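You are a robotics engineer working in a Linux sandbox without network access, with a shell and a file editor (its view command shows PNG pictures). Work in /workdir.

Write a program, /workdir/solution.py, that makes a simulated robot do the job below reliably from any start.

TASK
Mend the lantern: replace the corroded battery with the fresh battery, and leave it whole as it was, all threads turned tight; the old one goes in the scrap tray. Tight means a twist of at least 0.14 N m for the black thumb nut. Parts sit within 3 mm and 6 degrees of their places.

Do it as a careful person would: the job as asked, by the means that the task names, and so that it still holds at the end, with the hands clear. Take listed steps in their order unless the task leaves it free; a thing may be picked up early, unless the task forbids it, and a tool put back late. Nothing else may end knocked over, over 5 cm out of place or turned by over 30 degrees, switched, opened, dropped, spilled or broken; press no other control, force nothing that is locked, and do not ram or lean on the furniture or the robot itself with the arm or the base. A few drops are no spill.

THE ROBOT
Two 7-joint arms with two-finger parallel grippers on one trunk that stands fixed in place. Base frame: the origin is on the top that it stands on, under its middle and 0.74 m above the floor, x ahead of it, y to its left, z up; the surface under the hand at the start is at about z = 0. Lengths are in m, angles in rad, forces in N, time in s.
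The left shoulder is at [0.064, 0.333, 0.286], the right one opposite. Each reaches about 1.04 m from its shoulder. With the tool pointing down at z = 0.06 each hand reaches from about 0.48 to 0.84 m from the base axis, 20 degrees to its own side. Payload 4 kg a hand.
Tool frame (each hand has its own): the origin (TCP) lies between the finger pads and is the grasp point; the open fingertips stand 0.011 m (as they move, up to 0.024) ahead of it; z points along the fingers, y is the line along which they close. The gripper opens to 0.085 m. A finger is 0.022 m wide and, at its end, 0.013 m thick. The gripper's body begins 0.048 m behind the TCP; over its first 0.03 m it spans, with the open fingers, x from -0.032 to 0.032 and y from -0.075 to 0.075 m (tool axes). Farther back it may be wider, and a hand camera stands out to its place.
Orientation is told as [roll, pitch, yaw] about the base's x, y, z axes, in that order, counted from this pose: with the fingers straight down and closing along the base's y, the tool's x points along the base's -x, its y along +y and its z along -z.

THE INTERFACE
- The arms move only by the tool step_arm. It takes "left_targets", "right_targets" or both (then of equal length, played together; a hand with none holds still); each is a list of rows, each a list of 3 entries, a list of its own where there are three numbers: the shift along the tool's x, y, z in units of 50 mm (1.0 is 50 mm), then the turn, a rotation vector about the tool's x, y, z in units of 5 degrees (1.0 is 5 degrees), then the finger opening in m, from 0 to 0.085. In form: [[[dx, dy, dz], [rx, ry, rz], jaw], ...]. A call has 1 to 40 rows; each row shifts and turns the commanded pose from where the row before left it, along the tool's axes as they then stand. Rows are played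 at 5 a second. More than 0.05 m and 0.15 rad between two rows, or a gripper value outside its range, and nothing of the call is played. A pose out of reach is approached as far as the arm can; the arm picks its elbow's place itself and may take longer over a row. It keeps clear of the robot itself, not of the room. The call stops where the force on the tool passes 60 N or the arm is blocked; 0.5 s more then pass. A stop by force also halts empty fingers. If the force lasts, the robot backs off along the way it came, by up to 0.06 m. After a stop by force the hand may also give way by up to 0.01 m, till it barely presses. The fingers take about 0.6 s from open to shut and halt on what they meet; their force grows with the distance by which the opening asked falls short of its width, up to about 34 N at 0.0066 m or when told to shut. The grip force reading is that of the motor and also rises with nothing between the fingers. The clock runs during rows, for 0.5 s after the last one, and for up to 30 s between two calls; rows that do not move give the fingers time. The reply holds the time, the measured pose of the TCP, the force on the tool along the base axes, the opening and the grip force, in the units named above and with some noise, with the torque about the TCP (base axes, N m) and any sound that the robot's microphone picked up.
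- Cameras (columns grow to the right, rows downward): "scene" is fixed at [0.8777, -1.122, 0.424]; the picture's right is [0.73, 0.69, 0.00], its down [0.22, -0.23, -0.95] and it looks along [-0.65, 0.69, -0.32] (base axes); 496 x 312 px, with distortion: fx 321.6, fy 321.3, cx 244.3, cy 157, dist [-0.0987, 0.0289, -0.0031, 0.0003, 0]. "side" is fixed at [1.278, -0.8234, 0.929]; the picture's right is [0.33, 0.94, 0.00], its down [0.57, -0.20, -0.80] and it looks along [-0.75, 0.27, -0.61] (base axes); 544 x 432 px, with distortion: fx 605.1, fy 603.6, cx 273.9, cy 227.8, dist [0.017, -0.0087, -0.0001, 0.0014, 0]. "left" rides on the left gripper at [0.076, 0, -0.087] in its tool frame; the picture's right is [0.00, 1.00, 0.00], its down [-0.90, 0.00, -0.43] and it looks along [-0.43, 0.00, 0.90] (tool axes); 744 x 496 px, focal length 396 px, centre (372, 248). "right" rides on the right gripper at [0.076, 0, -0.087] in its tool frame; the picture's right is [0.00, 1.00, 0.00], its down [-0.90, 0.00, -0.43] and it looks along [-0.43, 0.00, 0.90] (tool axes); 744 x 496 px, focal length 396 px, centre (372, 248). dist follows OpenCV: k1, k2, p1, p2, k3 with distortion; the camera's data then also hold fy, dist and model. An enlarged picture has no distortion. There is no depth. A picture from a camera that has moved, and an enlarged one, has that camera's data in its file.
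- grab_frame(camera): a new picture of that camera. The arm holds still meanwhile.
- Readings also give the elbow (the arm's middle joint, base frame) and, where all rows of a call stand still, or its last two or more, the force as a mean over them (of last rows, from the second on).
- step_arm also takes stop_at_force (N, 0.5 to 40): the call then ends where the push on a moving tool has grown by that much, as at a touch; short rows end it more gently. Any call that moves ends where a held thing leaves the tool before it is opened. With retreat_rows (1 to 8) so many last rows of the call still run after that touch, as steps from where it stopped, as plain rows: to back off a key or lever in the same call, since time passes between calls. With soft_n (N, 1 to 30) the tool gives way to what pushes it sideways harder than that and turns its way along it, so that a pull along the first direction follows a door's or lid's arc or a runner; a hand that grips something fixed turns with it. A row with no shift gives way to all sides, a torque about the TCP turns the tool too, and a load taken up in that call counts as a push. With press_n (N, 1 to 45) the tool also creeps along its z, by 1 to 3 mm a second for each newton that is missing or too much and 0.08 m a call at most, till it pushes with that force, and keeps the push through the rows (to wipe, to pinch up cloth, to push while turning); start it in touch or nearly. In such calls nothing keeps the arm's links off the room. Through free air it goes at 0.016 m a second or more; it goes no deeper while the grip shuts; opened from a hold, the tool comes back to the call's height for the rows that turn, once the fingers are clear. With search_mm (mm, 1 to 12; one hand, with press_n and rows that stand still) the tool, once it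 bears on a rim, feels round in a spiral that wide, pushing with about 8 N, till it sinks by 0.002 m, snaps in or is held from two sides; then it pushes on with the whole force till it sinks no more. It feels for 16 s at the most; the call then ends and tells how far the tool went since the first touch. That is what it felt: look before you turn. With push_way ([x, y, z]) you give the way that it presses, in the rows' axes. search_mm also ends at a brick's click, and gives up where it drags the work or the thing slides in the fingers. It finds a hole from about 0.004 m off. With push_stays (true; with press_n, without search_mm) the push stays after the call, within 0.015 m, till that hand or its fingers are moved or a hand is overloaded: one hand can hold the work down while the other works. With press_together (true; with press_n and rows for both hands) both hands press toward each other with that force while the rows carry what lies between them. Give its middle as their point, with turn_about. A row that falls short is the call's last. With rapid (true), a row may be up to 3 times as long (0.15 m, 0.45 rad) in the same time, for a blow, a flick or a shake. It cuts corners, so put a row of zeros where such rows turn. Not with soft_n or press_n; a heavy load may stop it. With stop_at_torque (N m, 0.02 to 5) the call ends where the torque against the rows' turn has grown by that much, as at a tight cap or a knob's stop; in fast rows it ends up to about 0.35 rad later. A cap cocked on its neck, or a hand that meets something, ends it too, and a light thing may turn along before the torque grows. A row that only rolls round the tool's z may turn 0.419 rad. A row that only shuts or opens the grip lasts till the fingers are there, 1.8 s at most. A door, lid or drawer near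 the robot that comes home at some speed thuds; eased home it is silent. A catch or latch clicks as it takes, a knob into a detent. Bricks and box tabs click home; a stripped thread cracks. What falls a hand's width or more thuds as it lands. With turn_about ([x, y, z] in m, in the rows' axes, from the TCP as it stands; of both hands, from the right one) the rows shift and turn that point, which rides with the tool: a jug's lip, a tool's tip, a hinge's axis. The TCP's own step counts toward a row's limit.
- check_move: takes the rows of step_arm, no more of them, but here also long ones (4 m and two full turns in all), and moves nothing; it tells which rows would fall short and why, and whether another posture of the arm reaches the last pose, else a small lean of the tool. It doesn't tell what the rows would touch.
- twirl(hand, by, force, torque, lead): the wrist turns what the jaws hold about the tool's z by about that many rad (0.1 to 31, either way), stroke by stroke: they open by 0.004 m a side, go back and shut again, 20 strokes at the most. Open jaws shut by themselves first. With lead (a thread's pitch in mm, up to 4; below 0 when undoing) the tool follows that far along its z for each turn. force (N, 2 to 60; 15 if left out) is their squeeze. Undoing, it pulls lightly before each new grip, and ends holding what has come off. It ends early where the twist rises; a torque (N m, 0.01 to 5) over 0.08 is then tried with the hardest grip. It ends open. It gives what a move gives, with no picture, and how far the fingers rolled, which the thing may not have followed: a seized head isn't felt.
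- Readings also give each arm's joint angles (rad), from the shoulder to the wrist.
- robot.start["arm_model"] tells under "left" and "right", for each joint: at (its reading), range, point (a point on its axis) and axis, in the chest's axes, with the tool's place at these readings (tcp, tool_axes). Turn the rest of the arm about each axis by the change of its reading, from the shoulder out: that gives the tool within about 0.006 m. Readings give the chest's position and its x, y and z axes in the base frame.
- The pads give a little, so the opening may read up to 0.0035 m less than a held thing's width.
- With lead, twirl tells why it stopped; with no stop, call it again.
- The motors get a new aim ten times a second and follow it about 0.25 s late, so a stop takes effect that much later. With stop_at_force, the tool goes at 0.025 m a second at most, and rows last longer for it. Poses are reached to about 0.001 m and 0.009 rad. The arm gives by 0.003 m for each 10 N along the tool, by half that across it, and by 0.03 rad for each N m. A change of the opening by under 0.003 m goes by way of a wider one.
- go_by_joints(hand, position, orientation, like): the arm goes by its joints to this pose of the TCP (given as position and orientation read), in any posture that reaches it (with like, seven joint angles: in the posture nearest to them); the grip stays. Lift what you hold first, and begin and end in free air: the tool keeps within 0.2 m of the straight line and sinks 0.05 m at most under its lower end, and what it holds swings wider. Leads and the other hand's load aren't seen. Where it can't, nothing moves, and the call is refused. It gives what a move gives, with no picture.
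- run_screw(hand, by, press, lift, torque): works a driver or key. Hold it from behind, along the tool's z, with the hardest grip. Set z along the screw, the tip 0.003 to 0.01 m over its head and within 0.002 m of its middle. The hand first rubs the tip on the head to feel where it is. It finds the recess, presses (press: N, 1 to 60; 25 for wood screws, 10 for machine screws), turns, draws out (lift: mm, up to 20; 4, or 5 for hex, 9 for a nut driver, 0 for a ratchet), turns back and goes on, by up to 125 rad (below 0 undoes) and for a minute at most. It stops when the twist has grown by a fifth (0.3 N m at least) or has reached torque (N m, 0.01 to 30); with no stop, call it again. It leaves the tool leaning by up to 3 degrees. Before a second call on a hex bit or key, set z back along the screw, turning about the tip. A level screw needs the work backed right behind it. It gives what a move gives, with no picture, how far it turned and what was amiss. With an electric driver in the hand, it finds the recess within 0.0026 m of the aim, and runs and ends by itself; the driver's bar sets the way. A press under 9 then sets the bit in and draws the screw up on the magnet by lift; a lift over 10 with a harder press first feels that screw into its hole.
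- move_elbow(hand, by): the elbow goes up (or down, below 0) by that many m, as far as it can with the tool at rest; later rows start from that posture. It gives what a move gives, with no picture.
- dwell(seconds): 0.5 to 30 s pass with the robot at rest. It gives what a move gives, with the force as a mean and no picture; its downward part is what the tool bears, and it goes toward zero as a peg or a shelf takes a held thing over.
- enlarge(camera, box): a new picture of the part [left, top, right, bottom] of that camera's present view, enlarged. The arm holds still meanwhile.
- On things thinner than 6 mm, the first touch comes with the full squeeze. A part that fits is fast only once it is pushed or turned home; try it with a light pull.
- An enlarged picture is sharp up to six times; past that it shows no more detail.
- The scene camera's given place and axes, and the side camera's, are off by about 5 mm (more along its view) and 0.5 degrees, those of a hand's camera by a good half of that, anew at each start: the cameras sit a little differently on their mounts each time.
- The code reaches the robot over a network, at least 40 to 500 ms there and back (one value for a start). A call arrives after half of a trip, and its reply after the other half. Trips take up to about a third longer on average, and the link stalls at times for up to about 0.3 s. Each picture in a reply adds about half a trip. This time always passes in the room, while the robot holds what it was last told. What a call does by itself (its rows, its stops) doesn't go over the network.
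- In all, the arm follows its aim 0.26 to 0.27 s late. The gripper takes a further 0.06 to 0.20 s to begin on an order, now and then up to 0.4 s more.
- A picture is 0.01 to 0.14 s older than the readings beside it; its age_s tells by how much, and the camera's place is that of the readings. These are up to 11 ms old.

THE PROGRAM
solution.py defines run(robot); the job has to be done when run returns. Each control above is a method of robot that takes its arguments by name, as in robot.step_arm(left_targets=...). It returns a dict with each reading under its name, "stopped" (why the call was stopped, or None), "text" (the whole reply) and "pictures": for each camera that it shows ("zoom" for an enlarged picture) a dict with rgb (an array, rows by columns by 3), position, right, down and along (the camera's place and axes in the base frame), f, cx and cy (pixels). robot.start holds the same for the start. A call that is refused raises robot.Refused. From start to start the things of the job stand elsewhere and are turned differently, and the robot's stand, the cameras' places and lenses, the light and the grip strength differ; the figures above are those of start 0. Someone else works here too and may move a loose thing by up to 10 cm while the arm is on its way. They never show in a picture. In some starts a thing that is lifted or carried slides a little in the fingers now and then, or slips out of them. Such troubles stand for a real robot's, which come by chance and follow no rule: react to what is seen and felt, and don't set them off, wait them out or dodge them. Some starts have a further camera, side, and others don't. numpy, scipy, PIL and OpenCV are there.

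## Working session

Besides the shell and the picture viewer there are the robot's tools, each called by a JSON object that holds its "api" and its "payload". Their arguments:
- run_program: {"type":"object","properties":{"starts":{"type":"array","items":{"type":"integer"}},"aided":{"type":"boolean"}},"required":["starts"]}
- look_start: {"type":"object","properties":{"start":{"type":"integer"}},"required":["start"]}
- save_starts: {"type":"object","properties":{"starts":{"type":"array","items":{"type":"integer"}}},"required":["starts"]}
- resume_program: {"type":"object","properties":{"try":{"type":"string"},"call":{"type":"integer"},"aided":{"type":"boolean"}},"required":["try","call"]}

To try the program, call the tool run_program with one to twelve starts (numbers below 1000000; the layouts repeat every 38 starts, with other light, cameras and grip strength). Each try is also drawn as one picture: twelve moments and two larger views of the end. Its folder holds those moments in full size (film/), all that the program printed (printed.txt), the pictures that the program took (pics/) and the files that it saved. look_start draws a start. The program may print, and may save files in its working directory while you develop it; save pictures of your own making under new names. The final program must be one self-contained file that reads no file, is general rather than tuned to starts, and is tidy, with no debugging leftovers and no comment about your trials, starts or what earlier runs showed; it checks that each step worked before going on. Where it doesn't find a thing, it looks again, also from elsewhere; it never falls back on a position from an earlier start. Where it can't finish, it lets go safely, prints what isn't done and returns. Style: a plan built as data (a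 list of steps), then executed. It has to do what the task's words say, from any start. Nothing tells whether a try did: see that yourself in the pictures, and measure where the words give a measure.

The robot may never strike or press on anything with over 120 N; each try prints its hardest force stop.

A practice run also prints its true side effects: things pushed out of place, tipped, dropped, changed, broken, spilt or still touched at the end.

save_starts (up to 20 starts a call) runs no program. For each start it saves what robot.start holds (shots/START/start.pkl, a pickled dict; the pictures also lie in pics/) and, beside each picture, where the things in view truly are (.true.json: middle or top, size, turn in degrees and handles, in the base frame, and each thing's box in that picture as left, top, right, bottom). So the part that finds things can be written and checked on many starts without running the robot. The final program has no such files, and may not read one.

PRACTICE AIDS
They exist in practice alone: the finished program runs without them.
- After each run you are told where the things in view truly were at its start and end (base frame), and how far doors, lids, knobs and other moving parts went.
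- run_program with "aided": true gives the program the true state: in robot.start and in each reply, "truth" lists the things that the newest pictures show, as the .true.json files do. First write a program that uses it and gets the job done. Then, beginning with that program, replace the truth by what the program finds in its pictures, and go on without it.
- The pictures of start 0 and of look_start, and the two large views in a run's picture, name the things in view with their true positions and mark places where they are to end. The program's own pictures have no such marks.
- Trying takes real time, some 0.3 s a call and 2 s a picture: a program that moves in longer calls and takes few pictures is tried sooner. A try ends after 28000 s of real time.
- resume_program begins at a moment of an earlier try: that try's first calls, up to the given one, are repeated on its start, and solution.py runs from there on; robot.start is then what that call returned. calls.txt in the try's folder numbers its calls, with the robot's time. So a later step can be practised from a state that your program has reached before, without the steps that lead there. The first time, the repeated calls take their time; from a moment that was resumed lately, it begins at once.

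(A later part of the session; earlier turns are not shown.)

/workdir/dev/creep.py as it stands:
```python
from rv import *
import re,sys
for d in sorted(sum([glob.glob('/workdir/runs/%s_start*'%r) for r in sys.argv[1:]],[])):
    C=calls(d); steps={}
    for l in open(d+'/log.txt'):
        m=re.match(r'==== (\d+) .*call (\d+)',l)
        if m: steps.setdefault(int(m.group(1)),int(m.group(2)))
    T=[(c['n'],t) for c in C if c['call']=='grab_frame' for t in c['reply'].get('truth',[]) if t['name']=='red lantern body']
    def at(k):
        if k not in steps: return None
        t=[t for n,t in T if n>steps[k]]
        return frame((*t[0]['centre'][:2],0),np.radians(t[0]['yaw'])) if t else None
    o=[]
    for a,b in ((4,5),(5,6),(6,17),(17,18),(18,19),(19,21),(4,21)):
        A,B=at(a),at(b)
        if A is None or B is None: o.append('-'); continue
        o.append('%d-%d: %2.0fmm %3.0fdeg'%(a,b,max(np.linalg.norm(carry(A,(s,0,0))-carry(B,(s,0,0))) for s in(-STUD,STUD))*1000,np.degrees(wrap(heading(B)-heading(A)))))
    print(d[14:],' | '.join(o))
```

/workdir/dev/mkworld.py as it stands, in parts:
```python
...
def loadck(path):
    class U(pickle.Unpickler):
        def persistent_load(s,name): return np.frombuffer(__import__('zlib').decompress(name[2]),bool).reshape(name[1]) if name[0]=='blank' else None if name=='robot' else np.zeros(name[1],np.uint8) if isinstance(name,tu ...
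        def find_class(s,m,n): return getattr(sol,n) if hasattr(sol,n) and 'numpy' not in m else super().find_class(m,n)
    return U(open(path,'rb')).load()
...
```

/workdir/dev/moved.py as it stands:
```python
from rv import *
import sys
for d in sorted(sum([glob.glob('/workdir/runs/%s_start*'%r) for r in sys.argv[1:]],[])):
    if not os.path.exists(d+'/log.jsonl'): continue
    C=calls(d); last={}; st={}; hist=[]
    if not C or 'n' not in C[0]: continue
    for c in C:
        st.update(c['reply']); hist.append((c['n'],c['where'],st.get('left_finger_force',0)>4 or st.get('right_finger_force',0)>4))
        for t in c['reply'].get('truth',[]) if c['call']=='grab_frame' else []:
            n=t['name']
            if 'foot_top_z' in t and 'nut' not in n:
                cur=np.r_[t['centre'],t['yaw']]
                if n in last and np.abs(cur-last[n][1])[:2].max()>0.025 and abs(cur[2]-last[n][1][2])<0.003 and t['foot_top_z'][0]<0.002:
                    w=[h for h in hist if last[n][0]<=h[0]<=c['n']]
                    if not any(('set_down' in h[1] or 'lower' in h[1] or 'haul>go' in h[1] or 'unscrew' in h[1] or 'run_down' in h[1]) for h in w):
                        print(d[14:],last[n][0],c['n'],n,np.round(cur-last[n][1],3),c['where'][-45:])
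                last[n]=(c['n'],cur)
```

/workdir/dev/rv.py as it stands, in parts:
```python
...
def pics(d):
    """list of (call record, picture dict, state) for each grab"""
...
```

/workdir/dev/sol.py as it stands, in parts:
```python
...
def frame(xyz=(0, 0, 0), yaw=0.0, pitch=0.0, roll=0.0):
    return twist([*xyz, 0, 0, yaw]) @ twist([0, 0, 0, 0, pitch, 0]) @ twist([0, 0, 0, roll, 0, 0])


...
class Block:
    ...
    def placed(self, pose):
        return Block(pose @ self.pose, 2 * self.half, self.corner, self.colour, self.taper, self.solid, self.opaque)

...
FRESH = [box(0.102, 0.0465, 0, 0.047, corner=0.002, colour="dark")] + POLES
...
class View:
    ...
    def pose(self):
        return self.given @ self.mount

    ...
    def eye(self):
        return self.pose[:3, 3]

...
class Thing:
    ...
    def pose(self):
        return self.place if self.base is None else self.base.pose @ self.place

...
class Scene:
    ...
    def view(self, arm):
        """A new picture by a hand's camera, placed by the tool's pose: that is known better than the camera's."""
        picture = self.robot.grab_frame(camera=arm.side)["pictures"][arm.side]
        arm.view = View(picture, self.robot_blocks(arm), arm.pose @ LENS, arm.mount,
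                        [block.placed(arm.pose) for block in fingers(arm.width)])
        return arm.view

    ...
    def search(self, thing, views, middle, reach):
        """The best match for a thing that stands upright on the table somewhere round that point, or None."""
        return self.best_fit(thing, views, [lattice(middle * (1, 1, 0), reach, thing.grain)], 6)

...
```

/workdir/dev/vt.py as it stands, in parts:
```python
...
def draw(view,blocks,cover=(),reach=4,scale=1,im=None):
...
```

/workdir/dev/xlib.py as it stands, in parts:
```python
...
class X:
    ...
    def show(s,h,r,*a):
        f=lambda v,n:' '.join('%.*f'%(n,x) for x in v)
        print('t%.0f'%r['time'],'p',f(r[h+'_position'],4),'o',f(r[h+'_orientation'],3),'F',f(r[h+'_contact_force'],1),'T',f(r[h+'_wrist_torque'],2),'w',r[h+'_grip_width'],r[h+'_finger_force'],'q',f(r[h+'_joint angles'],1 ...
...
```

{"api": "run_program", "payload": {"starts": [76,39,40,41,42,43,44,45,46,47,48,50], "aided": true}}

```text
start 76: the program ran to its end; ended at 1720 s after 595 calls; force stops 0; side effects: none; picture: runs/028_start76/film.png
truly, at the start (base frame, m): red lantern body middle [0.278, -0.412, 0.08], turned -118.0 degrees; fresh battery middle [0.553, -0.535, 0.024], turned 24.0 degrees; white lamp deck middle [0.278, -0.412, 0.101], turned -118.0 degrees; clear lantern globe middle [0.278, -0.412, 0.107], turned -118.0 degrees; red lantern hood middle [0.278, -0.412, 0.159], turned -118.0 degrees; black thumb nut middle [0.308, -0.356, 0.161], turned -118.0 degrees; black thumb nut middle [0.248, -0.468, 0.161], turned -118.0 degrees; scrap top [0.467, -0.662, 0.004], turned -46.0 degrees; leaflet middle [0.443, -0.074, 0.133], turned -29.0 degrees; scrap tray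 middle [0.467, -0.662, 0.016], turned -46.0 degrees
truly, at the end (base frame, m): red lantern body middle [0.277, -0.415, 0.08], turned -118.0 degrees; fresh battery middle [0.278, -0.415, 0.029], turned -118.0 degrees; white lamp deck middle [0.278, -0.416, 0.101], turned -118.0 degrees; clear lantern globe middle [0.278, -0.416, 0.107], turned -119.0 degrees; red lantern hood middle [0.277, -0.415, 0.159], turned -118.0 degrees; black thumb nut middle [0.307, -0.359, 0.161], turned -142.0 degrees; black thumb nut middle [0.248, -0.472, 0.161], turned 75.0 degrees; corroded battery middle [0.469, -0.661, 0.028], turned 14.0 degrees; scrap top [0.467, -0.662, 0.004], turned -46.0 degrees
To put in the fresh battery: the fingers do not get round the fresh battery.
To put in the fresh battery: the fresh battery has moved.
The lantern is mended.
sim 1720 real 2438 cpu 112 calls 595 pics 134

start 39: the program ran to its end; ended at 1793 s after 604 calls; force stops 0; side effects: none; picture: runs/028_start39/film.png
truly, at the start (base frame, m): red lantern body middle [0.242, -0.438, 0.08], turned -59.0 degrees; fresh battery middle [0.417, -0.39, 0.024], turned 75.0 degrees; white lamp deck middle [0.242, -0.438, 0.101], turned -59.0 degrees; clear lantern globe middle [0.242, -0.438, 0.107], turned -59.0 degrees; red lantern hood middle [0.242, -0.438, 0.159], turned -59.0 degrees; black thumb nut middle [0.209, -0.384, 0.161], turned -59.0 degrees; black thumb nut middle [0.275, -0.493, 0.161], turned -59.0 degrees; scrap top [0.55, -0.607, 0.004], turned -37.0 degrees; leaflet middle [0.459, -0.054, 0.133], turned -56.0 degrees
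truly, at the end (base frame, m): red lantern body middle [0.244, -0.437, 0.08], turned -58.0 degrees; fresh battery middle [0.244, -0.437, 0.029], turned -58.0 degrees; white lamp deck middle [0.244, -0.437, 0.101], turned -58.0 degrees; clear lantern globe middle [0.244, -0.437, 0.107], turned -13.0 degrees; red lantern hood middle [0.244, -0.437, 0.159], turned -58.0 degrees; black thumb nut middle [0.21, -0.382, 0.161], turned 163.0 degrees; black thumb nut middle [0.277, -0.491, 0.161], turned 139.0 degrees; corroded battery middle [0.552, -0.607, 0.028], turned 23.0 degrees; scrap top [0.55, -0.607, 0.004], turned -37.0 degrees
The lantern is mended.
sim 1793 real 2624 cpu 115 calls 604 pics 136

start 40: the program ran to its end; ended at 1695 s after 593 calls; force stops 0; side effects: none; picture: runs/028_start40/film.png
truly, at the start (base frame, m): red lantern body middle [0.358, -0.297, 0.08], turned -84.0 degrees; fresh battery middle [0.195, -0.412, 0.024], turned -47.0 degrees; white lamp deck middle [0.358, -0.297, 0.101], turned -84.0 degrees; clear lantern globe middle [0.358, -0.297, 0.107], turned -84.0 degrees; red lantern hood middle [0.358, -0.297, 0.159], turned -84.0 degrees; black thumb nut middle [0.351, -0.234, 0.161], turned -84.0 degrees; black thumb nut middle [0.365, -0.361, 0.161], turned -84.0 degrees; scrap top [0.504, -0.579, 0.004], turned -72.0 degrees; leaflet middle [0.511, -0.096, 0.133], turned -51.0 degrees; scrap tray middle [0.504, -0.579, 0.016], turned -72.0 degrees
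truly, at the end (base frame, m): red lantern body middle [0.353, -0.297, 0.08], turned -88.0 degrees; fresh battery middle [0.353, -0.298, 0.029], turned -87.0 degrees; white lamp deck middle [0.353, -0.298, 0.101], turned -87.0 degrees; clear lantern globe middle [0.353, -0.298, 0.107], turned -87.0 degrees; red lantern hood middle [0.353, -0.298, 0.159], turned -87.0 degrees; black thumb nut middle [0.35, -0.233, 0.161], turned 97.0 degrees; black thumb nut middle [0.355, -0.361, 0.161], turned 123.0 degrees; corroded battery middle [0.505, -0.579, 0.028], turned -12.0 degrees; scrap top [0.504, -0.579, 0.004], turned -72.0 degrees
To put in the fresh battery: the fresh battery has moved.
To put in the fresh battery: the fresh battery has moved.
The lantern is mended.
sim 1695 real 2525 cpu 114 calls 593 pics 126

start 41: the program ran to its end; ended at 1757 s after 611 calls; force stops 0; side effects: none; picture: runs/028_start41/film.png
truly, at the start (base frame, m): red lantern body middle [0.377, 0.359, 0.08], turned -137.0 degrees; fresh battery middle [0.094, 0.076, 0.024], turned -149.0 degrees; white lamp deck middle [0.377, 0.359, 0.101], turned -137.0 degrees; clear lantern globe middle [0.377, 0.359, 0.107], turned -137.0 degrees; red lantern hood middle [0.377, 0.359, 0.159], turned -137.0 degrees; black thumb nut middle [0.424, 0.403, 0.161], turned -137.0 degrees; black thumb nut middle [0.331, 0.315, 0.161], turned -137.0 degrees; scrap top [0.26, 0.466, 0.004], turned -119.0 degrees; leaflet middle [0.513, 0.181, 0.133], turned -152.0 degrees; scrap tray middle [0.26, 0.466, 0.016], turned -119.0 degrees
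truly, at the end (base frame, m): red lantern body middle [0.375, 0.359, 0.08], turned -137.0 degrees; fresh battery middle [0.375, 0.358, 0.029], turned -137.0 degrees; white lamp deck middle [0.375, 0.359, 0.101], turned -137.0 degrees; clear lantern globe middle [0.376, 0.359, 0.107], turned -136.0 degrees; red lantern hood middle [0.376, 0.36, 0.159], turned -137.0 degrees; black thumb nut middle [0.422, 0.403, 0.161], turned -176.0 degrees; black thumb nut middle [0.329, 0.315, 0.161], turned 80.0 degrees; corroded battery middle [0.261, 0.467, 0.028], turned -179.0 degrees; scrap top [0.26, 0.466, 0.004], turned -119.0 degrees
To put in the fresh battery: the fresh battery has moved.
The lantern is mended.
sim 1757 real 2476 cpu 125 calls 611 pics 131

start 42: the program ran to its end; ended at 1819 s after 604 calls; force stops 0; side effects: none; picture: runs/028_start42/film.png
truly, at the start (base frame, m): red lantern body middle [0.263, -0.37, 0.08], turned -76.0 degrees; fresh battery middle [0.56, -0.455, 0.024], turned -49.0 degrees; white lamp deck middle [0.263, -0.37, 0.101], turned -76.0 degrees; clear lantern globe middle [0.263, -0.37, 0.107], turned -76.0 degrees; red lantern hood middle [0.263, -0.37, 0.159], turned -76.0 degrees; black thumb nut middle [0.247, -0.308, 0.161], turned -76.0 degrees; black thumb nut middle [0.279, -0.432, 0.161], turned -76.0 degrees; scrap top [0.423, -0.538, 0.004], turned -69.0 degrees; leaflet middle [0.529, -0.125, 0.133], turned -40.0 degrees; scrap tray middle [0.423, -0.538, 0.016], turned -69.0 degrees
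truly, at the end (base frame, m): red lantern body middle [0.265, -0.37, 0.08], turned -76.0 degrees; fresh battery middle [0.265, -0.37, 0.029], turned -76.0 degrees; white lamp deck middle [0.265, -0.371, 0.101], turned -76.0 degrees; clear lantern globe middle [0.266, -0.371, 0.107], turned -77.0 degrees; red lantern hood middle [0.266, -0.371, 0.159], turned -76.0 degrees; black thumb nut middle [0.249, -0.308, 0.161], turned 138.0 degrees; black thumb nut middle [0.281, -0.432, 0.161], turned 105.0 degrees; corroded battery middle [0.425, -0.539, 0.028], turned -9.0 degrees; scrap top [0.423, -0.538, 0.004], turned -69.0 degrees
The lantern is mended.
sim 1819 real 2611 cpu 109 calls 604 pics 127

start 43: the program ran to its end; ended at 2011 s after 640 calls; force stops 0; side effects: none; picture: runs/028_start43/film.png
truly, at the start (base frame, m): red lantern body middle [0.261, -0.42, 0.08], turned -115.0 degrees; fresh battery middle [0.48, -0.411, 0.024], turned 67.0 degrees; white lamp deck middle [0.261, -0.42, 0.101], turned -115.0 degrees; clear lantern globe middle [0.261, -0.42, 0.107], turned -115.0 degrees; red lantern hood middle [0.261, -0.42, 0.159], turned -115.0 degrees; black thumb nut middle [0.288, -0.362, 0.161], turned -115.0 degrees; black thumb nut middle [0.234, -0.478, 0.161], turned -115.0 degrees; scrap top [0.382, -0.595, 0.004], turned -77.0 degrees; leaflet middle [0.328, -0.131, 0.133], turned -58.0 degrees
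truly, at the end (base frame, m): red lantern body middle [0.257, -0.422, 0.08], turned -114.0 degrees; fresh battery middle [0.257, -0.421, 0.029], turned -115.0 degrees; white lamp deck middle [0.258, -0.422, 0.101], turned -114.0 degrees; clear lantern globe middle [0.257, -0.421, 0.107], turned -115.0 degrees; red lantern hood middle [0.257, -0.422, 0.159], turned -115.0 degrees; black thumb nut middle [0.284, -0.363, 0.161], turned -152.0 degrees; black thumb nut middle [0.231, -0.48, 0.161], turned 118.0 degrees; corroded battery middle [0.381, -0.594, 0.028], turned -167.0 degrees; scrap top [0.382, -0.595, 0.004], turned -77.0 degrees
To put back the deck: the hand was stopped on its way.
To return the lantern to its place: the hand was stopped on its way.
The lantern is mended.
sim 2011 real 2823 cpu 147 calls 640 pics 143

start 44: the program ran to its end; ended at 2020 s after 618 calls; force stops 0; side effects: none; picture: runs/028_start44/film.png
truly, at the start (base frame, m): red lantern body middle [0.202, -0.245, 0.08], turned -92.0 degrees; fresh battery middle [0.503, -0.393, 0.024], turned -87.0 degrees; white lamp deck middle [0.202, -0.245, 0.101], turned -92.0 degrees; clear lantern globe middle [0.202, -0.245, 0.107], turned -92.0 degrees; red lantern hood middle [0.202, -0.245, 0.159], turned -92.0 degrees; black thumb nut middle [0.204, -0.181, 0.161], turned -92.0 degrees; black thumb nut middle [0.199, -0.309, 0.161], turned -92.0 degrees; scrap top [0.422, -0.572, 0.004], turned -68.0 degrees; leaflet middle [0.373, -0.014, 0.133], turned -51.0 degrees; scrap tray middle [0.422, -0.572, 0.016], turned -68.0 degrees
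truly, at the end (base frame, m): red lantern body middle [0.201, -0.247, 0.08], turned -92.0 degrees; fresh battery middle [0.201, -0.247, 0.029], turned -92.0 degrees; white lamp deck middle [0.2, -0.246, 0.101], turned -92.0 degrees; clear lantern globe middle [0.2, -0.245, 0.107], turned -98.0 degrees; red lantern hood middle [0.2, -0.246, 0.159], turned -92.0 degrees; black thumb nut middle [0.203, -0.183, 0.161], turned 115.0 degrees; black thumb nut middle [0.198, -0.311, 0.161], turned -141.0 degrees; corroded battery middle [0.42, -0.571, 0.028], turned 172.0 degrees; scrap top [0.422, -0.572, 0.004], turned -68.0 degrees; leaflet middle [0.373, -0.014, 0.133], turned -51.0 degrees
The lantern is mended.
sim 2020 real 2674 cpu 125 calls 618 pics 127

start 45: the program ran to its end; ended at 1772 s after 603 calls; force stops 0; side effects: none; picture: runs/028_start45/film.png
truly, at the start (base frame, m): red lantern body middle [0.263, -0.27, 0.08], turned -96.0 degrees; fresh battery middle [0.196, -0.471, 0.024], turned 32.0 degrees; white lamp deck middle [0.263, -0.27, 0.101], turned -96.0 degrees; clear lantern globe middle [0.263, -0.27, 0.107], turned -96.0 degrees; red lantern hood middle [0.263, -0.27, 0.159], turned -96.0 degrees; black thumb nut middle [0.27, -0.206, 0.161], turned -96.0 degrees; black thumb nut middle [0.256, -0.334, 0.161], turned -96.0 degrees; scrap top [0.408, -0.574, 0.004], turned -16.0 degrees; leaflet middle [0.516, -0.15, 0.133], turned -41.0 degrees; scrap tray middle [0.408, -0.574, 0.016], turned -16.0 degrees
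truly, at the end (base frame, m): red lantern body middle [0.265, -0.274, 0.08], turned -96.0 degrees; fresh battery middle [0.265, -0.273, 0.029], turned -96.0 degrees; white lamp deck middle [0.265, -0.274, 0.101], turned -96.0 degrees; clear lantern globe middle [0.265, -0.273, 0.107], turned -52.0 degrees; red lantern hood middle [0.265, -0.273, 0.159], turned -96.0 degrees; black thumb nut middle [0.271, -0.21, 0.161], turned 113.0 degrees; black thumb nut middle [0.258, -0.337, 0.161], turned -95.0 degrees; corroded battery middle [0.407, -0.576, 0.028], turned -76.0 degrees; scrap top [0.408, -0.574, 0.004], turned -16.0 degrees
To put in the fresh battery: the fingers do not get round the fresh battery.
To put in the fresh battery: the fresh battery has moved.
The lantern is mended.
sim 1772 real 2538 cpu 117 calls 603 pics 132

start 46: the program ran to its end; ended at 1858 s after 605 calls; force stops 0; side effects: none; picture: runs/028_start46/film.png
truly, at the start (base frame, m): red lantern body middle [0.283, -0.36, 0.08], turned -81.0 degrees; fresh battery middle [0.167, -0.161, 0.024], turned -171.0 degrees; white lamp deck middle [0.283, -0.36, 0.101], turned -81.0 degrees; clear lantern globe middle [0.283, -0.36, 0.107], turned -81.0 degrees; red lantern hood middle [0.283, -0.36, 0.159], turned -81.0 degrees; black thumb nut middle [0.273, -0.297, 0.161], turned -81.0 degrees; black thumb nut middle [0.293, -0.424, 0.161], turned -81.0 degrees; scrap top [0.364, -0.592, 0.004], turned -63.0 degrees; leaflet middle [0.49, -0.122, 0.133], turned -36.0 degrees; scrap tray middle [0.364, -0.592, 0.016], turned -63.0 degrees
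truly, at the end (base frame, m): red lantern body middle [0.285, -0.361, 0.08], turned -81.0 degrees; fresh battery middle [0.285, -0.36, 0.029], turned -81.0 degrees; white lamp deck middle [0.285, -0.36, 0.101], turned -81.0 degrees; clear lantern globe middle [0.286, -0.36, 0.107], turned -81.0 degrees; red lantern hood middle [0.286, -0.36, 0.159], turned -81.0 degrees; black thumb nut middle [0.275, -0.297, 0.161], turned 147.0 degrees; black thumb nut middle [0.295, -0.424, 0.161], turned 119.0 degrees; corroded battery middle [0.364, -0.592, 0.028], turned -3.0 degrees; scrap top [0.364, -0.592, 0.004], turned -63.0 degrees
The lantern is mended.
sim 1858 real 2501 cpu 114 calls 605 pics 132

start 47: the program ran to its end; ended at 1687 s after 585 calls; force stops 0; side effects: none; picture: runs/028_start47/film.png
truly, at the start (base frame, m): red lantern body middle [0.242, -0.359, 0.08], turned -126.0 degrees; fresh battery middle [0.46, -0.419, 0.024], turned 71.0 degrees; white lamp deck middle [0.242, -0.359, 0.101], turned -126.0 degrees; clear lantern globe middle [0.242, -0.359, 0.107], turned -126.0 degrees; red lantern hood middle [0.242, -0.359, 0.159], turned -126.0 degrees; black thumb nut middle [0.28, -0.307, 0.161], turned -126.0 degrees; black thumb nut middle [0.204, -0.41, 0.161], turned -126.0 degrees; scrap top [0.319, -0.548, 0.004], turned -27.0 degrees; leaflet middle [0.494, -0.185, 0.133], turned -42.0 degrees; scrap tray middle [0.319, -0.548, 0.016], turned -27.0 degrees
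truly, at the end (base frame, m): red lantern body middle [0.243, -0.359, 0.08], turned -126.0 degrees; fresh battery middle [0.242, -0.359, 0.029], turned -126.0 degrees; white lamp deck middle [0.243, -0.358, 0.101], turned -126.0 degrees; clear lantern globe middle [0.244, -0.358, 0.107], turned -126.0 degrees; red lantern hood middle [0.243, -0.358, 0.159], turned -126.0 degrees; black thumb nut middle [0.28, -0.307, 0.161], turned 73.0 degrees; black thumb nut middle [0.205, -0.41, 0.161], turned 22.0 degrees; corroded battery middle [0.319, -0.547, 0.028], turned 93.0 degrees; scrap top [0.319, -0.548, 0.004], turned -27.0 degrees
The lantern is mended.
sim 1687 real 2460 cpu 117 calls 585 pics 128

start 48: the program ran to its end; ended at 1829 s after 606 calls; force stops 0; side effects: none; picture: runs/028_start48/film.png
truly, at the start (base frame, m): red lantern body middle [0.209, -0.287, 0.08], turned -45.0 degrees; fresh battery middle [0.498, -0.476, 0.024], turned -118.0 degrees; white lamp deck middle [0.209, -0.287, 0.101], turned -45.0 degrees; clear lantern globe middle [0.209, -0.287, 0.107], turned -45.0 degrees; red lantern hood middle [0.209, -0.287, 0.159], turned -45.0 degrees; black thumb nut middle [0.164, -0.241, 0.161], turned -45.0 degrees; black thumb nut middle [0.254, -0.332, 0.161], turned -45.0 degrees; scrap top [0.453, -0.683, 0.004], turned -70.0 degrees; leaflet middle [0.533, -0.118, 0.133], turned -32.0 degrees; scrap tray middle [0.453, -0.683, 0.016], turned -70.0 degrees
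truly, at the end (base frame, m): red lantern body middle [0.208, -0.286, 0.08], turned -45.0 degrees; fresh battery middle [0.208, -0.285, 0.029], turned -45.0 degrees; white lamp deck middle [0.208, -0.286, 0.101], turned -45.0 degrees; clear lantern globe middle [0.208, -0.286, 0.107], turned 139.0 degrees; red lantern hood middle [0.209, -0.286, 0.159], turned -45.0 degrees; black thumb nut middle [0.163, -0.24, 0.161], turned 171.0 degrees; black thumb nut middle [0.253, -0.331, 0.161], turned -177.0 degrees; corroded battery middle [0.455, -0.682, 0.028], turned -10.0 degrees; scrap top [0.453, -0.683, 0.004], turned -70.0 degrees
To put back the globe: the globe has moved.
The lantern is mended.
sim 1829 real 2556 cpu 120 calls 606 pics 131

start 50: the program ran to its end; ended at 1917 s after 614 calls; force stops 0; side effects: none; picture: runs/028_start50/film.png
truly, at the start (base frame, m): red lantern body middle [0.229, -0.184, 0.08], turned -82.0 degrees; fresh battery middle [0.443, -0.366, 0.024], turned 149.0 degrees; white lamp deck middle [0.229, -0.184, 0.101], turned -82.0 degrees; clear lantern globe middle [0.229, -0.184, 0.107], turned -82.0 degrees; red lantern hood middle [0.229, -0.184, 0.159], turned -82.0 degrees; black thumb nut middle [0.22, -0.121, 0.161], turned -82.0 degrees; black thumb nut middle [0.238, -0.248, 0.161], turned -82.0 degrees; scrap top [0.346, -0.511, 0.004], turned -56.0 degrees; leaflet middle [0.447, -0.044, 0.133], turned -61.0 degrees; scrap tray middle [0.346, -0.511, 0.016], turned -56.0 degrees
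truly, at the end (base frame, m): red lantern body middle [0.227, -0.181, 0.08], turned -83.0 degrees; fresh battery middle [0.227, -0.182, 0.029], turned -83.0 degrees; white lamp deck middle [0.227, -0.182, 0.101], turned -83.0 degrees; clear lantern globe middle [0.227, -0.181, 0.107], turned -83.0 degrees; red lantern hood middle [0.228, -0.181, 0.159], turned -82.0 degrees; black thumb nut middle [0.219, -0.118, 0.161], turned -107.0 degrees; black thumb nut middle [0.236, -0.244, 0.161], turned -105.0 degrees; corroded battery middle [0.345, -0.51, 0.028], turned -176.0 degrees; scrap top [0.346, -0.511, 0.004], turned -56.0 degrees
The lantern is mended.
sim 1916 real 2674 cpu 129 calls 614 pics 127
```

```bash
cd /workdir; (cd dev; python bias.py 028; python moved.py 028; python creep.py 028); grep -c "screw_on>feel_round" runs/028*/log.txt | tr '\n' ' '; echo;  grep -c "insert>feel_round" runs/028*/log.txt | tr '\n' ' '; echo; grep -B8 -A3 "TROUBLE" runs/028_start43/log.txt | cut -c1-260
```

```text
028_start39 r 85 base (0.0 -0.3) tool (-0.3 -0.1) rms 0.82 -> 0.75 [ 0.3 -0.3 -1.4 -2.8 -0.2 -0.3]
028_start40 r 95 base (-0.0 -0.0) tool (-0.2 -0.1) rms 0.86 -> 0.82 [ 1.4 -2.   1.1 -9.  -3.1 -2.3]
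028_start41 l 82 base (0.4 0.4) tool (0.1 -0.2) rms 1.03 -> 0.82 
028_start42 r 81 base (0.2 0.1) tool (-0.1 -0.1) rms 0.88 -> 0.85 [ 2.1 -1.8 -1.7 -2.1 -0.  -0.7]
028_start43 r 87 base (0.0 0.0) tool (0.0 0.1) rms 0.79 -> 0.79 [-1.6 -0.2  1.2  0.9 -1.5 -0.7]
028_start44 r 80 base (0.0 0.1) tool (-0.1 -0.1) rms 0.70 -> 0.69 [ 1.4 -0.4  0.3 -2.7  1.5  0.7]
028_start45 r 90 base (-0.2 0.2) tool (-0.1 -0.0) rms 0.86 -> 0.80 [ 2.5 -1.1 -3.8 -2.2 -2.6 -2.2]
028_start46 r 82 base (-0.1 0.1) tool (-0.1 0.2) rms 0.79 -> 0.72 [ 0.6 -1.5 -4.4  0.9  1.6  0.4]
028_start47 r 85 base (0.2 0.1) tool (-0.2 -0.2) rms 0.82 -> 0.78 [ 2.  -2.4  5.3  7.1 -5.4 -3.2]
028_start48 r 86 base (0.1 -0.0) tool (-0.1 -0.2) rms 0.66 -> 0.62 [-0.3 -0.3 -0.9 -8.2  1.5  1.1]
028_start50 r 83 base (0.1 0.1) tool (0.2 -0.1) rms 0.72 -> 0.64 [ 1.9 -2.  -3.7 -4.7  2.3  0.4]
028_start76 r 94 base (0.2 0.1) tool (-0.1 -0.1) rms 0.70 -> 0.66 [ 1.   1.9  1.5 -0.7  1.  -0.3]
028_start41 265 268 fresh battery [0.068 0.056 0.    0.   ] put_in>bring>pick_up>take>reach_for>view
028_start45 283 286 fresh battery [ 0.048 -0.042  0.    -1.   ] put_in>bring>pick_up>take>reach_for>view
028_start48 392 395 clear lantern globe [-0.071  0.031  0.     4.   ] put_in>bring>pick_up>take>reach_for>view
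028_start76 283 286 fresh battery [-0.055  0.047  0.    -3.   ] put_in>bring>pick_up>take>reach_for>view
028_start39 4-5:  3mm   1deg | 5-6:  3mm   1deg | 6-17:  2mm   0deg | 17-18:  3mm  -2deg | 18-19:  2mm  -1deg | 19-21:  0mm   0deg | 4-21:  3mm  -1deg
028_start40 4-5:  2mm   1deg | 5-6:  4mm   1deg | 6-17:  2mm   0deg | 17-18: 11mm  -3deg | 18-19:  5mm  -3deg | 19-21:  1mm   0deg | 4-21:  9mm  -4deg
028_start41 4-5:  3mm   1deg | 5-6:  3mm  -1deg | 6-17:  1mm   0deg | 17-18:  3mm  -1deg | 18-19: 11mm  -8deg | 19-21:  1mm   0deg | 4-21: 13mm  -9deg
028_start42 4-5:  8mm   4deg | 5-6:  8mm   3deg | 6-17:  2mm  -1deg | 17-18:  3mm  -2deg | 18-19: 10mm  -4deg | 19-21:  0mm   0deg | 4-21:  7mm   0deg
028_start43 4-5:  1mm   0deg | 5-6:  2mm   1deg | 6-17:  2mm   0deg | 17-18:  6mm  -5deg | 18-19:  4mm  -2deg | 19-21:  1mm   0deg | 4-21:  8mm  -6deg
028_start44 4-5:  3mm   1deg | 5-6:  8mm   3deg | 6-17:  1mm   0deg | 17-18: 10mm  -4deg | 18-19:  4mm  -2deg | 19-21:  0mm   0deg | 4-21:  4mm  -2deg
028_start45 4-5:  1mm   0deg | 5-6:  6mm   3deg | 6-17:  0mm   0deg | 17-18:  7mm  -5deg | 18-19:  5mm  -1deg | 19-21:  0mm   0deg | 4-21:  9mm  -3deg
028_start46 4-5:  3mm   2deg | 5-6:  5mm  -1deg | 6-17:  1mm   0deg | 17-18:  8mm  -3deg | 18-19:  3mm  -1deg | 19-21:  1mm   0deg | 4-21:  6mm  -3deg
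028_start47 4-5:  2mm   1deg | 5-6:  5mm   2deg | 6-17:  1mm   0deg | 17-18:  6mm  -1deg | 18-19: 10mm  -4deg | 19-21:  3mm  -1deg | 4-21:  5mm  -3deg
028_start48 4-5:  3mm   2deg | 5-6:  6mm   3deg | 6-17:  0mm   0deg | 17-18:  3mm  -1deg | 18-19:  2mm  -1deg | 19-21:  2mm   0deg | 4-21:  6mm   3deg
028_start50 4-5:  5mm   1deg | 5-6:  4mm   2deg | 6-17:  0mm   0deg | 17-18:  4mm  -2deg | 18-19:  3mm  -2deg | 19-21:  1mm   1deg | 4-21:  3mm   0deg
028_start76 4-5:  3mm   1deg | 5-6:  5mm   2deg | 6-17:  2mm   1deg | 17-18:  3mm  -1deg | 18-19:  8mm  -4deg | 19-21:  1mm   0deg | 4-21:  5mm  -1deg
runs/028_start39/log.txt:0 runs/028_start40/log.txt:1 runs/028_start41/log.txt:1 runs/028_start42/log.txt:1 runs/028_start43/log.txt:1 runs/028_start44/log.txt:0 runs/028_start45/log.txt:1 runs/028_start46/log.txt:1 runs/028_start47/log.txt:1 runs/028_start48/log.txt:0 runs/028_start50/log.txt:0 runs/028_start76/log.txt:0 
runs/028_start39/log.txt:4 runs/028_start40/log.txt:0 runs/028_start41/log.txt:0 runs/028_start42/log.txt:0 runs/028_start43/log.txt:0 runs/028_start44/log.txt:0 runs/028_start45/log.txt:0 runs/028_start46/log.txt:0 runs/028_start47/log.txt:1 runs/028_start48/log.txt:1 runs/028_start50/log.txt:0 runs/028_start76/log.txt:0 
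       sight deck good 56/56 doubt 0.1 ERR(-0.6 0.2 0.0) 0.3F tilt 0/0.0
 371 t1155 step_ r put_in>bring>pick_up>take>reach_for (0.4848 0.0194 0.0627) y2.29 w0.0445 F(0.1 -0.6 0.9)
 372 t1155 grab_ r put_in>bring>pick_up>take>reach_for>view pic84
       sight deck good 46/46 doubt 0.1 ERR(-0.7 0.2 0.0) 0.3F tilt 0/0.0
 373 t1156 step_ r put_in>bring>pick_up>take>reach_for>settle (0.4864 0.0203 0.0626) y2.29 w0.0445 F(0.6 0.8 0.0)
 374 t1158 step_ r put_in>bring>pick_up>take>reach_for>settle (0.4850 0.0203 0.0615) y2.29 w0.0445 F(0.6 -0.6 0.4)
 375 t1160 step_ r put_in>bring>pick_up>take>grip (0.4850 0.0203 0.0616) y2.29 w0.0240 F(-0.1 -0.2 0.2)
 376 t1163 step_ r put_in>bring>pick_up>take>go (0.4844 0.0206 0.1616) y2.29 w0.0152 F(0.1 0.4 0.5) STOP stopped in row 11 (right hand): the held thing left the tool; the commanded pose is now the measured one
!!!! TROUBLE the hand was stopped on its way [('put_in', 1717), ('bring', 1565), ('pick_up', 1492), ('take', 1461), ('go', 651)]
 377 t1169 go_by r recover>hunt>close_views>travel>move>swing (0.4850 -0.0498 0.1237) y-2.56 w0.0152 F(-0.6 0.0 -0.4)
 378 t1169 grab_ r recover>hunt>close_views>view pic85
 379 t1173 go_by r recover>hunt>close_views>travel>move>swing (0.4147 0.0206 0.1237) y-1.66 w0.0152 F(0.2 0.5 0.1)
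--
 610 t1912 step_ r return_lantern>haul>take>reach_for>settle (0.5634 -0.5583 0.2206) y-2.51 w0.0404 F(0.0 -0.4 0.1)
 611 t1915 step_ r return_lantern>haul>take>reach_for (0.5636 -0.5568 0.1840) y-2.51 w0.0404 F(0.9 0.4 -0.9)
 612 t1915 grab_ r return_lantern>haul>take>reach_for>view pic136
       search lantern None 
       sight lantern good 151/194 doubt 0.1 ERR(0.4 0.0 0.0) -0.6F tilt 0/0.0
 613 t1920 step_ r return_lantern>haul>take>reach_for>settle (0.5633 -0.5581 0.1836) y-2.51 w0.0404 F(-0.9 -0.7 -0.5) cpu3.3
 614 t1922 step_ r return_lantern>haul>take>grip (0.5635 -0.5576 0.1829) y-2.51 w0.0139 F(-0.1 0.4 0.0)
 615 t1924 step_ r return_lantern>haul>take>go (0.5630 -0.5581 0.2419) y-2.51 w0.0048 F(-0.5 1.2 0.0) STOP stopped in row 8 (right hand): the held thing left the tool; the commanded pose is now the measured one
!!!! TROUBLE the hand was stopped on its way [('return_lantern', 1731), ('haul', 1585), ('take', 1461), ('go', 651)]
 616 t1926 step_ r recover>lift_clear (0.5639 -0.5578 0.2499) y-2.51 w0.0048 F(0.2 0.7 0.0)
 617 t1931 go_by r recover>hunt>close_views>travel>move>swing (0.6322 -0.5579 0.2713) y-1.42 w0.0048 F(0.3 -0.9 1.3)
 618 t1931 grab_ r recover>hunt>close_views>view pic137
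```

```bash
cd /workdir; grep -h "sight fresh\|search fresh" runs/028*/log.txt | awk '{print}' | sed 's/  */ /g' | awk '{split($5,a,"/"); if ($4!="None" && (a[1]/(a[2]+0.01)<0.8)) print}' | cut -c1-90 | sort | uniq | head -70; ls runs/028_start40/ | tr '\n' ' '; du -sh runs/028_start40
```

```text
 search fresh battery good 22/31 doubt 0.8 ERR(-0.1 -2.4 0.0) -0.7 tilt 0/0.0
 search fresh battery good 25/49 doubt 0.5 ERR(-7.1 11.3 -0.0) -0.7 tilt 0/0.0
 search fresh battery good 31/44 doubt 1.0 ERR(-3.7 -0.6 -0.0) -0.9 tilt 0/0.0
 search fresh battery good 32/42 doubt 0.7 ERR(6.8 4.3 -0.0) 0.2 tilt 0/0.0
 search fresh battery good 36/50 doubt 0.5 ERR(0.6 -0.4 -0.0) 0.5 tilt 0/0.0
 search fresh battery good 51/89 doubt 0.3 ERR(5.9 3.4 -0.0) 0.7 tilt 0/0.0
 search fresh battery good 56/102 doubt 0.1 ERR(12.6 -0.4 -0.0) -0.1 tilt 0/0.0
 search fresh battery good 71/95 doubt 0.1 ERR(-0.8 -0.5 -0.0) -0.1 tilt 0/0.0
 search fresh battery good 80/102 doubt 0.1 ERR(0.9 0.4 -0.0) 0.0 tilt 0/0.0
 sight fresh battery BAD 11/109 doubt 0.6 ERR(54.1 -47.0 0.0) 3.0 tilt 0/0.0
 sight fresh battery BAD 13/92 doubt 0.3 ERR(54.1 -47.0 0.0) 3.0 tilt 0/0.0
 sight fresh battery BAD 7/126 doubt 30.0 ERR(-48.1 41.5 -0.0) 0.5 tilt 0/0.0
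 sight fresh battery BAD 9/83 doubt 0.5 ERR(54.1 -47.0 0.0) 3.0 tilt 0/0.0
 sight fresh battery good 32/42 doubt 0.7 ERR(6.8 4.3 -0.0) 0.2 tilt 0/0.0
 sight fresh battery good 51/85 doubt 0.1 ERR(0.0 0.8 -0.0) 0.1 tilt 0/0.0
 sight fresh battery good 64/97 doubt 0.1 ERR(0.8 -1.1 -0.0) 0.2 tilt 0/0.0
 sight fresh battery good 67/97 doubt 0.1 ERR(0.3 1.0 -0.0) 0.0 tilt 0/0.0
 sight fresh battery good 69/88 doubt 0.3 ERR(1.1 0.5 -0.0) 0.7 tilt 0/0.0
 sight fresh battery good 69/96 doubt 0.2 ERR(-1.1 -0.9 -0.0) -0.2 tilt 0/0.0
 sight fresh battery good 70/101 doubt 0.1 ERR(0.7 0.7 -0.0) 1.0 tilt 0/0.0
 sight fresh battery good 70/88 doubt 0.2 ERR(0.3 1.5 0.0) 0.0 tilt 0/0.0
 sight fresh battery good 71/95 doubt 0.1 ERR(-0.8 -0.5 -0.0) -0.1 tilt 0/0.0
 sight fresh battery good 75/103 doubt 0.1 ERR(0.2 -0.8 -0.0) -0.4 tilt 0/0.0
 sight fresh battery good 77/101 doubt 0.1 ERR(-0.5 -0.6 -0.0) -0.3 tilt 0/0.0
 sight fresh battery good 79/102 doubt 0.1 ERR(0.9 0.4 -0.0) 0.0 tilt 0/0.0
 sight fresh battery good 82/104 doubt 0.2 ERR(-0.4 -0.8 -0.0) -0.4 tilt 0/0.0
 sight fresh battery good 83/104 doubt 0.1 ERR(-0.8 -0.1 -0.0) -0.1 tilt 0/0.0
calls.txt ck00.pkl ck01.pkl ck02.pkl ck03.pkl ck04.pkl ck05.pkl ck06.pkl ck07.pkl ck08.pkl ck09.pkl ck10.pkl ck11.pkl ck12.pkl ck13.pkl ck14.pkl ck15.pkl ck16.pkl ck17.pkl ck18.pkl ck19.pkl ck20.pkl ck21.pkl ck22.pkl ckend.pkl film film.png log.jsonl log.txt pics printed.txt solution.py 61M	runs/028_start40
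```

```bash
cd /workdir/dev; cat > ds.py <<'E'
"""A set of views of one thing with its true pose, from the runs."""
from ck import *
import re
TRUE = {"lantern": "red lantern body", "tray": "scrap tray", "leaflet": "leaflet", "fresh battery": "fresh battery",
         "corroded battery": "corroded battery", "bar": "yellow hold-down bar", "deck": "white lamp deck",
         "globe": "clear lantern globe", "hood": "red lantern hood", "first nut": "black thumb nut", "second nut": "black thumb nut"}
def dataset(runs,name,steps,kinds=('sight','search')):
    for d in sorted(sum([glob.glob('/workdir/runs/%s_start*'%r) for r in runs],[])):
        P={x[0]['n']:x for x in pics(d)}; step=n=None; done=set(); J={}
        for l in open(d+'/log.txt'):
            m=re.match(r'==== (\d+)',l)
            if m: step=int(m.group(1))
            m=re.match(r'\s*(\d+) t\d+ grab_',l)
            if m: n=int(m.group(1))
            if step in steps and n not in done and any(l.strip().startswith(k+' '+name) for k in kinds):
                done.add(n); x=P[n]
                k=max(step,2)
                if k not in J: J[k]=loadck(d+'/ck%02d.pkl'%k)
                j=J[k]; arm=j.scene.arms[x[0]['args']['camera']=='right']
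                v=view(x,arm.mount if arm.mount is not None else np.eye(4)); v.trued=arm.mount is not None
                T=[t for t in x[2]['truth'] if t['name']==TRUE[name] and 'foot_top_z' in t]
                if not T: continue
                t=min(T,key=lambda t:np.linalg.norm(t['centre'][:2]-j.things[name].pose[:2,3]))
                yield dict(d=d,n=n,j=j,v=v,true=frame((*t['centre'][:2],t['foot_top_z'][0]),np.radians(t['yaw'])),line=l.strip(),where=x[0]['where'],tag='%s:%d'%(d.split('start')[1],n))
E
cat > t1.py <<'E'
from ds import *
ims=[]
for e in dataset(['028'],'fresh battery',[12]):
    if e['true'][2,3]>0.002: continue
    m=re.search(r'(\d+)/(\d+).*ERR\((\S+) (\S+)',e['line'])
    if m and int(m.group(1))<0.72*int(m.group(2)) or not m:
        im=draw(e['v'],[b.placed(e['true']) for b in FRESH]); cv2.putText(im,e['tag']+' '+e['line'][20:60],(5,20),0,0.6,(255,255,0),2); ims.append(im)
print(len(ims)); show(ims[:12],3)
E
python t1.py
```

```text
15
```

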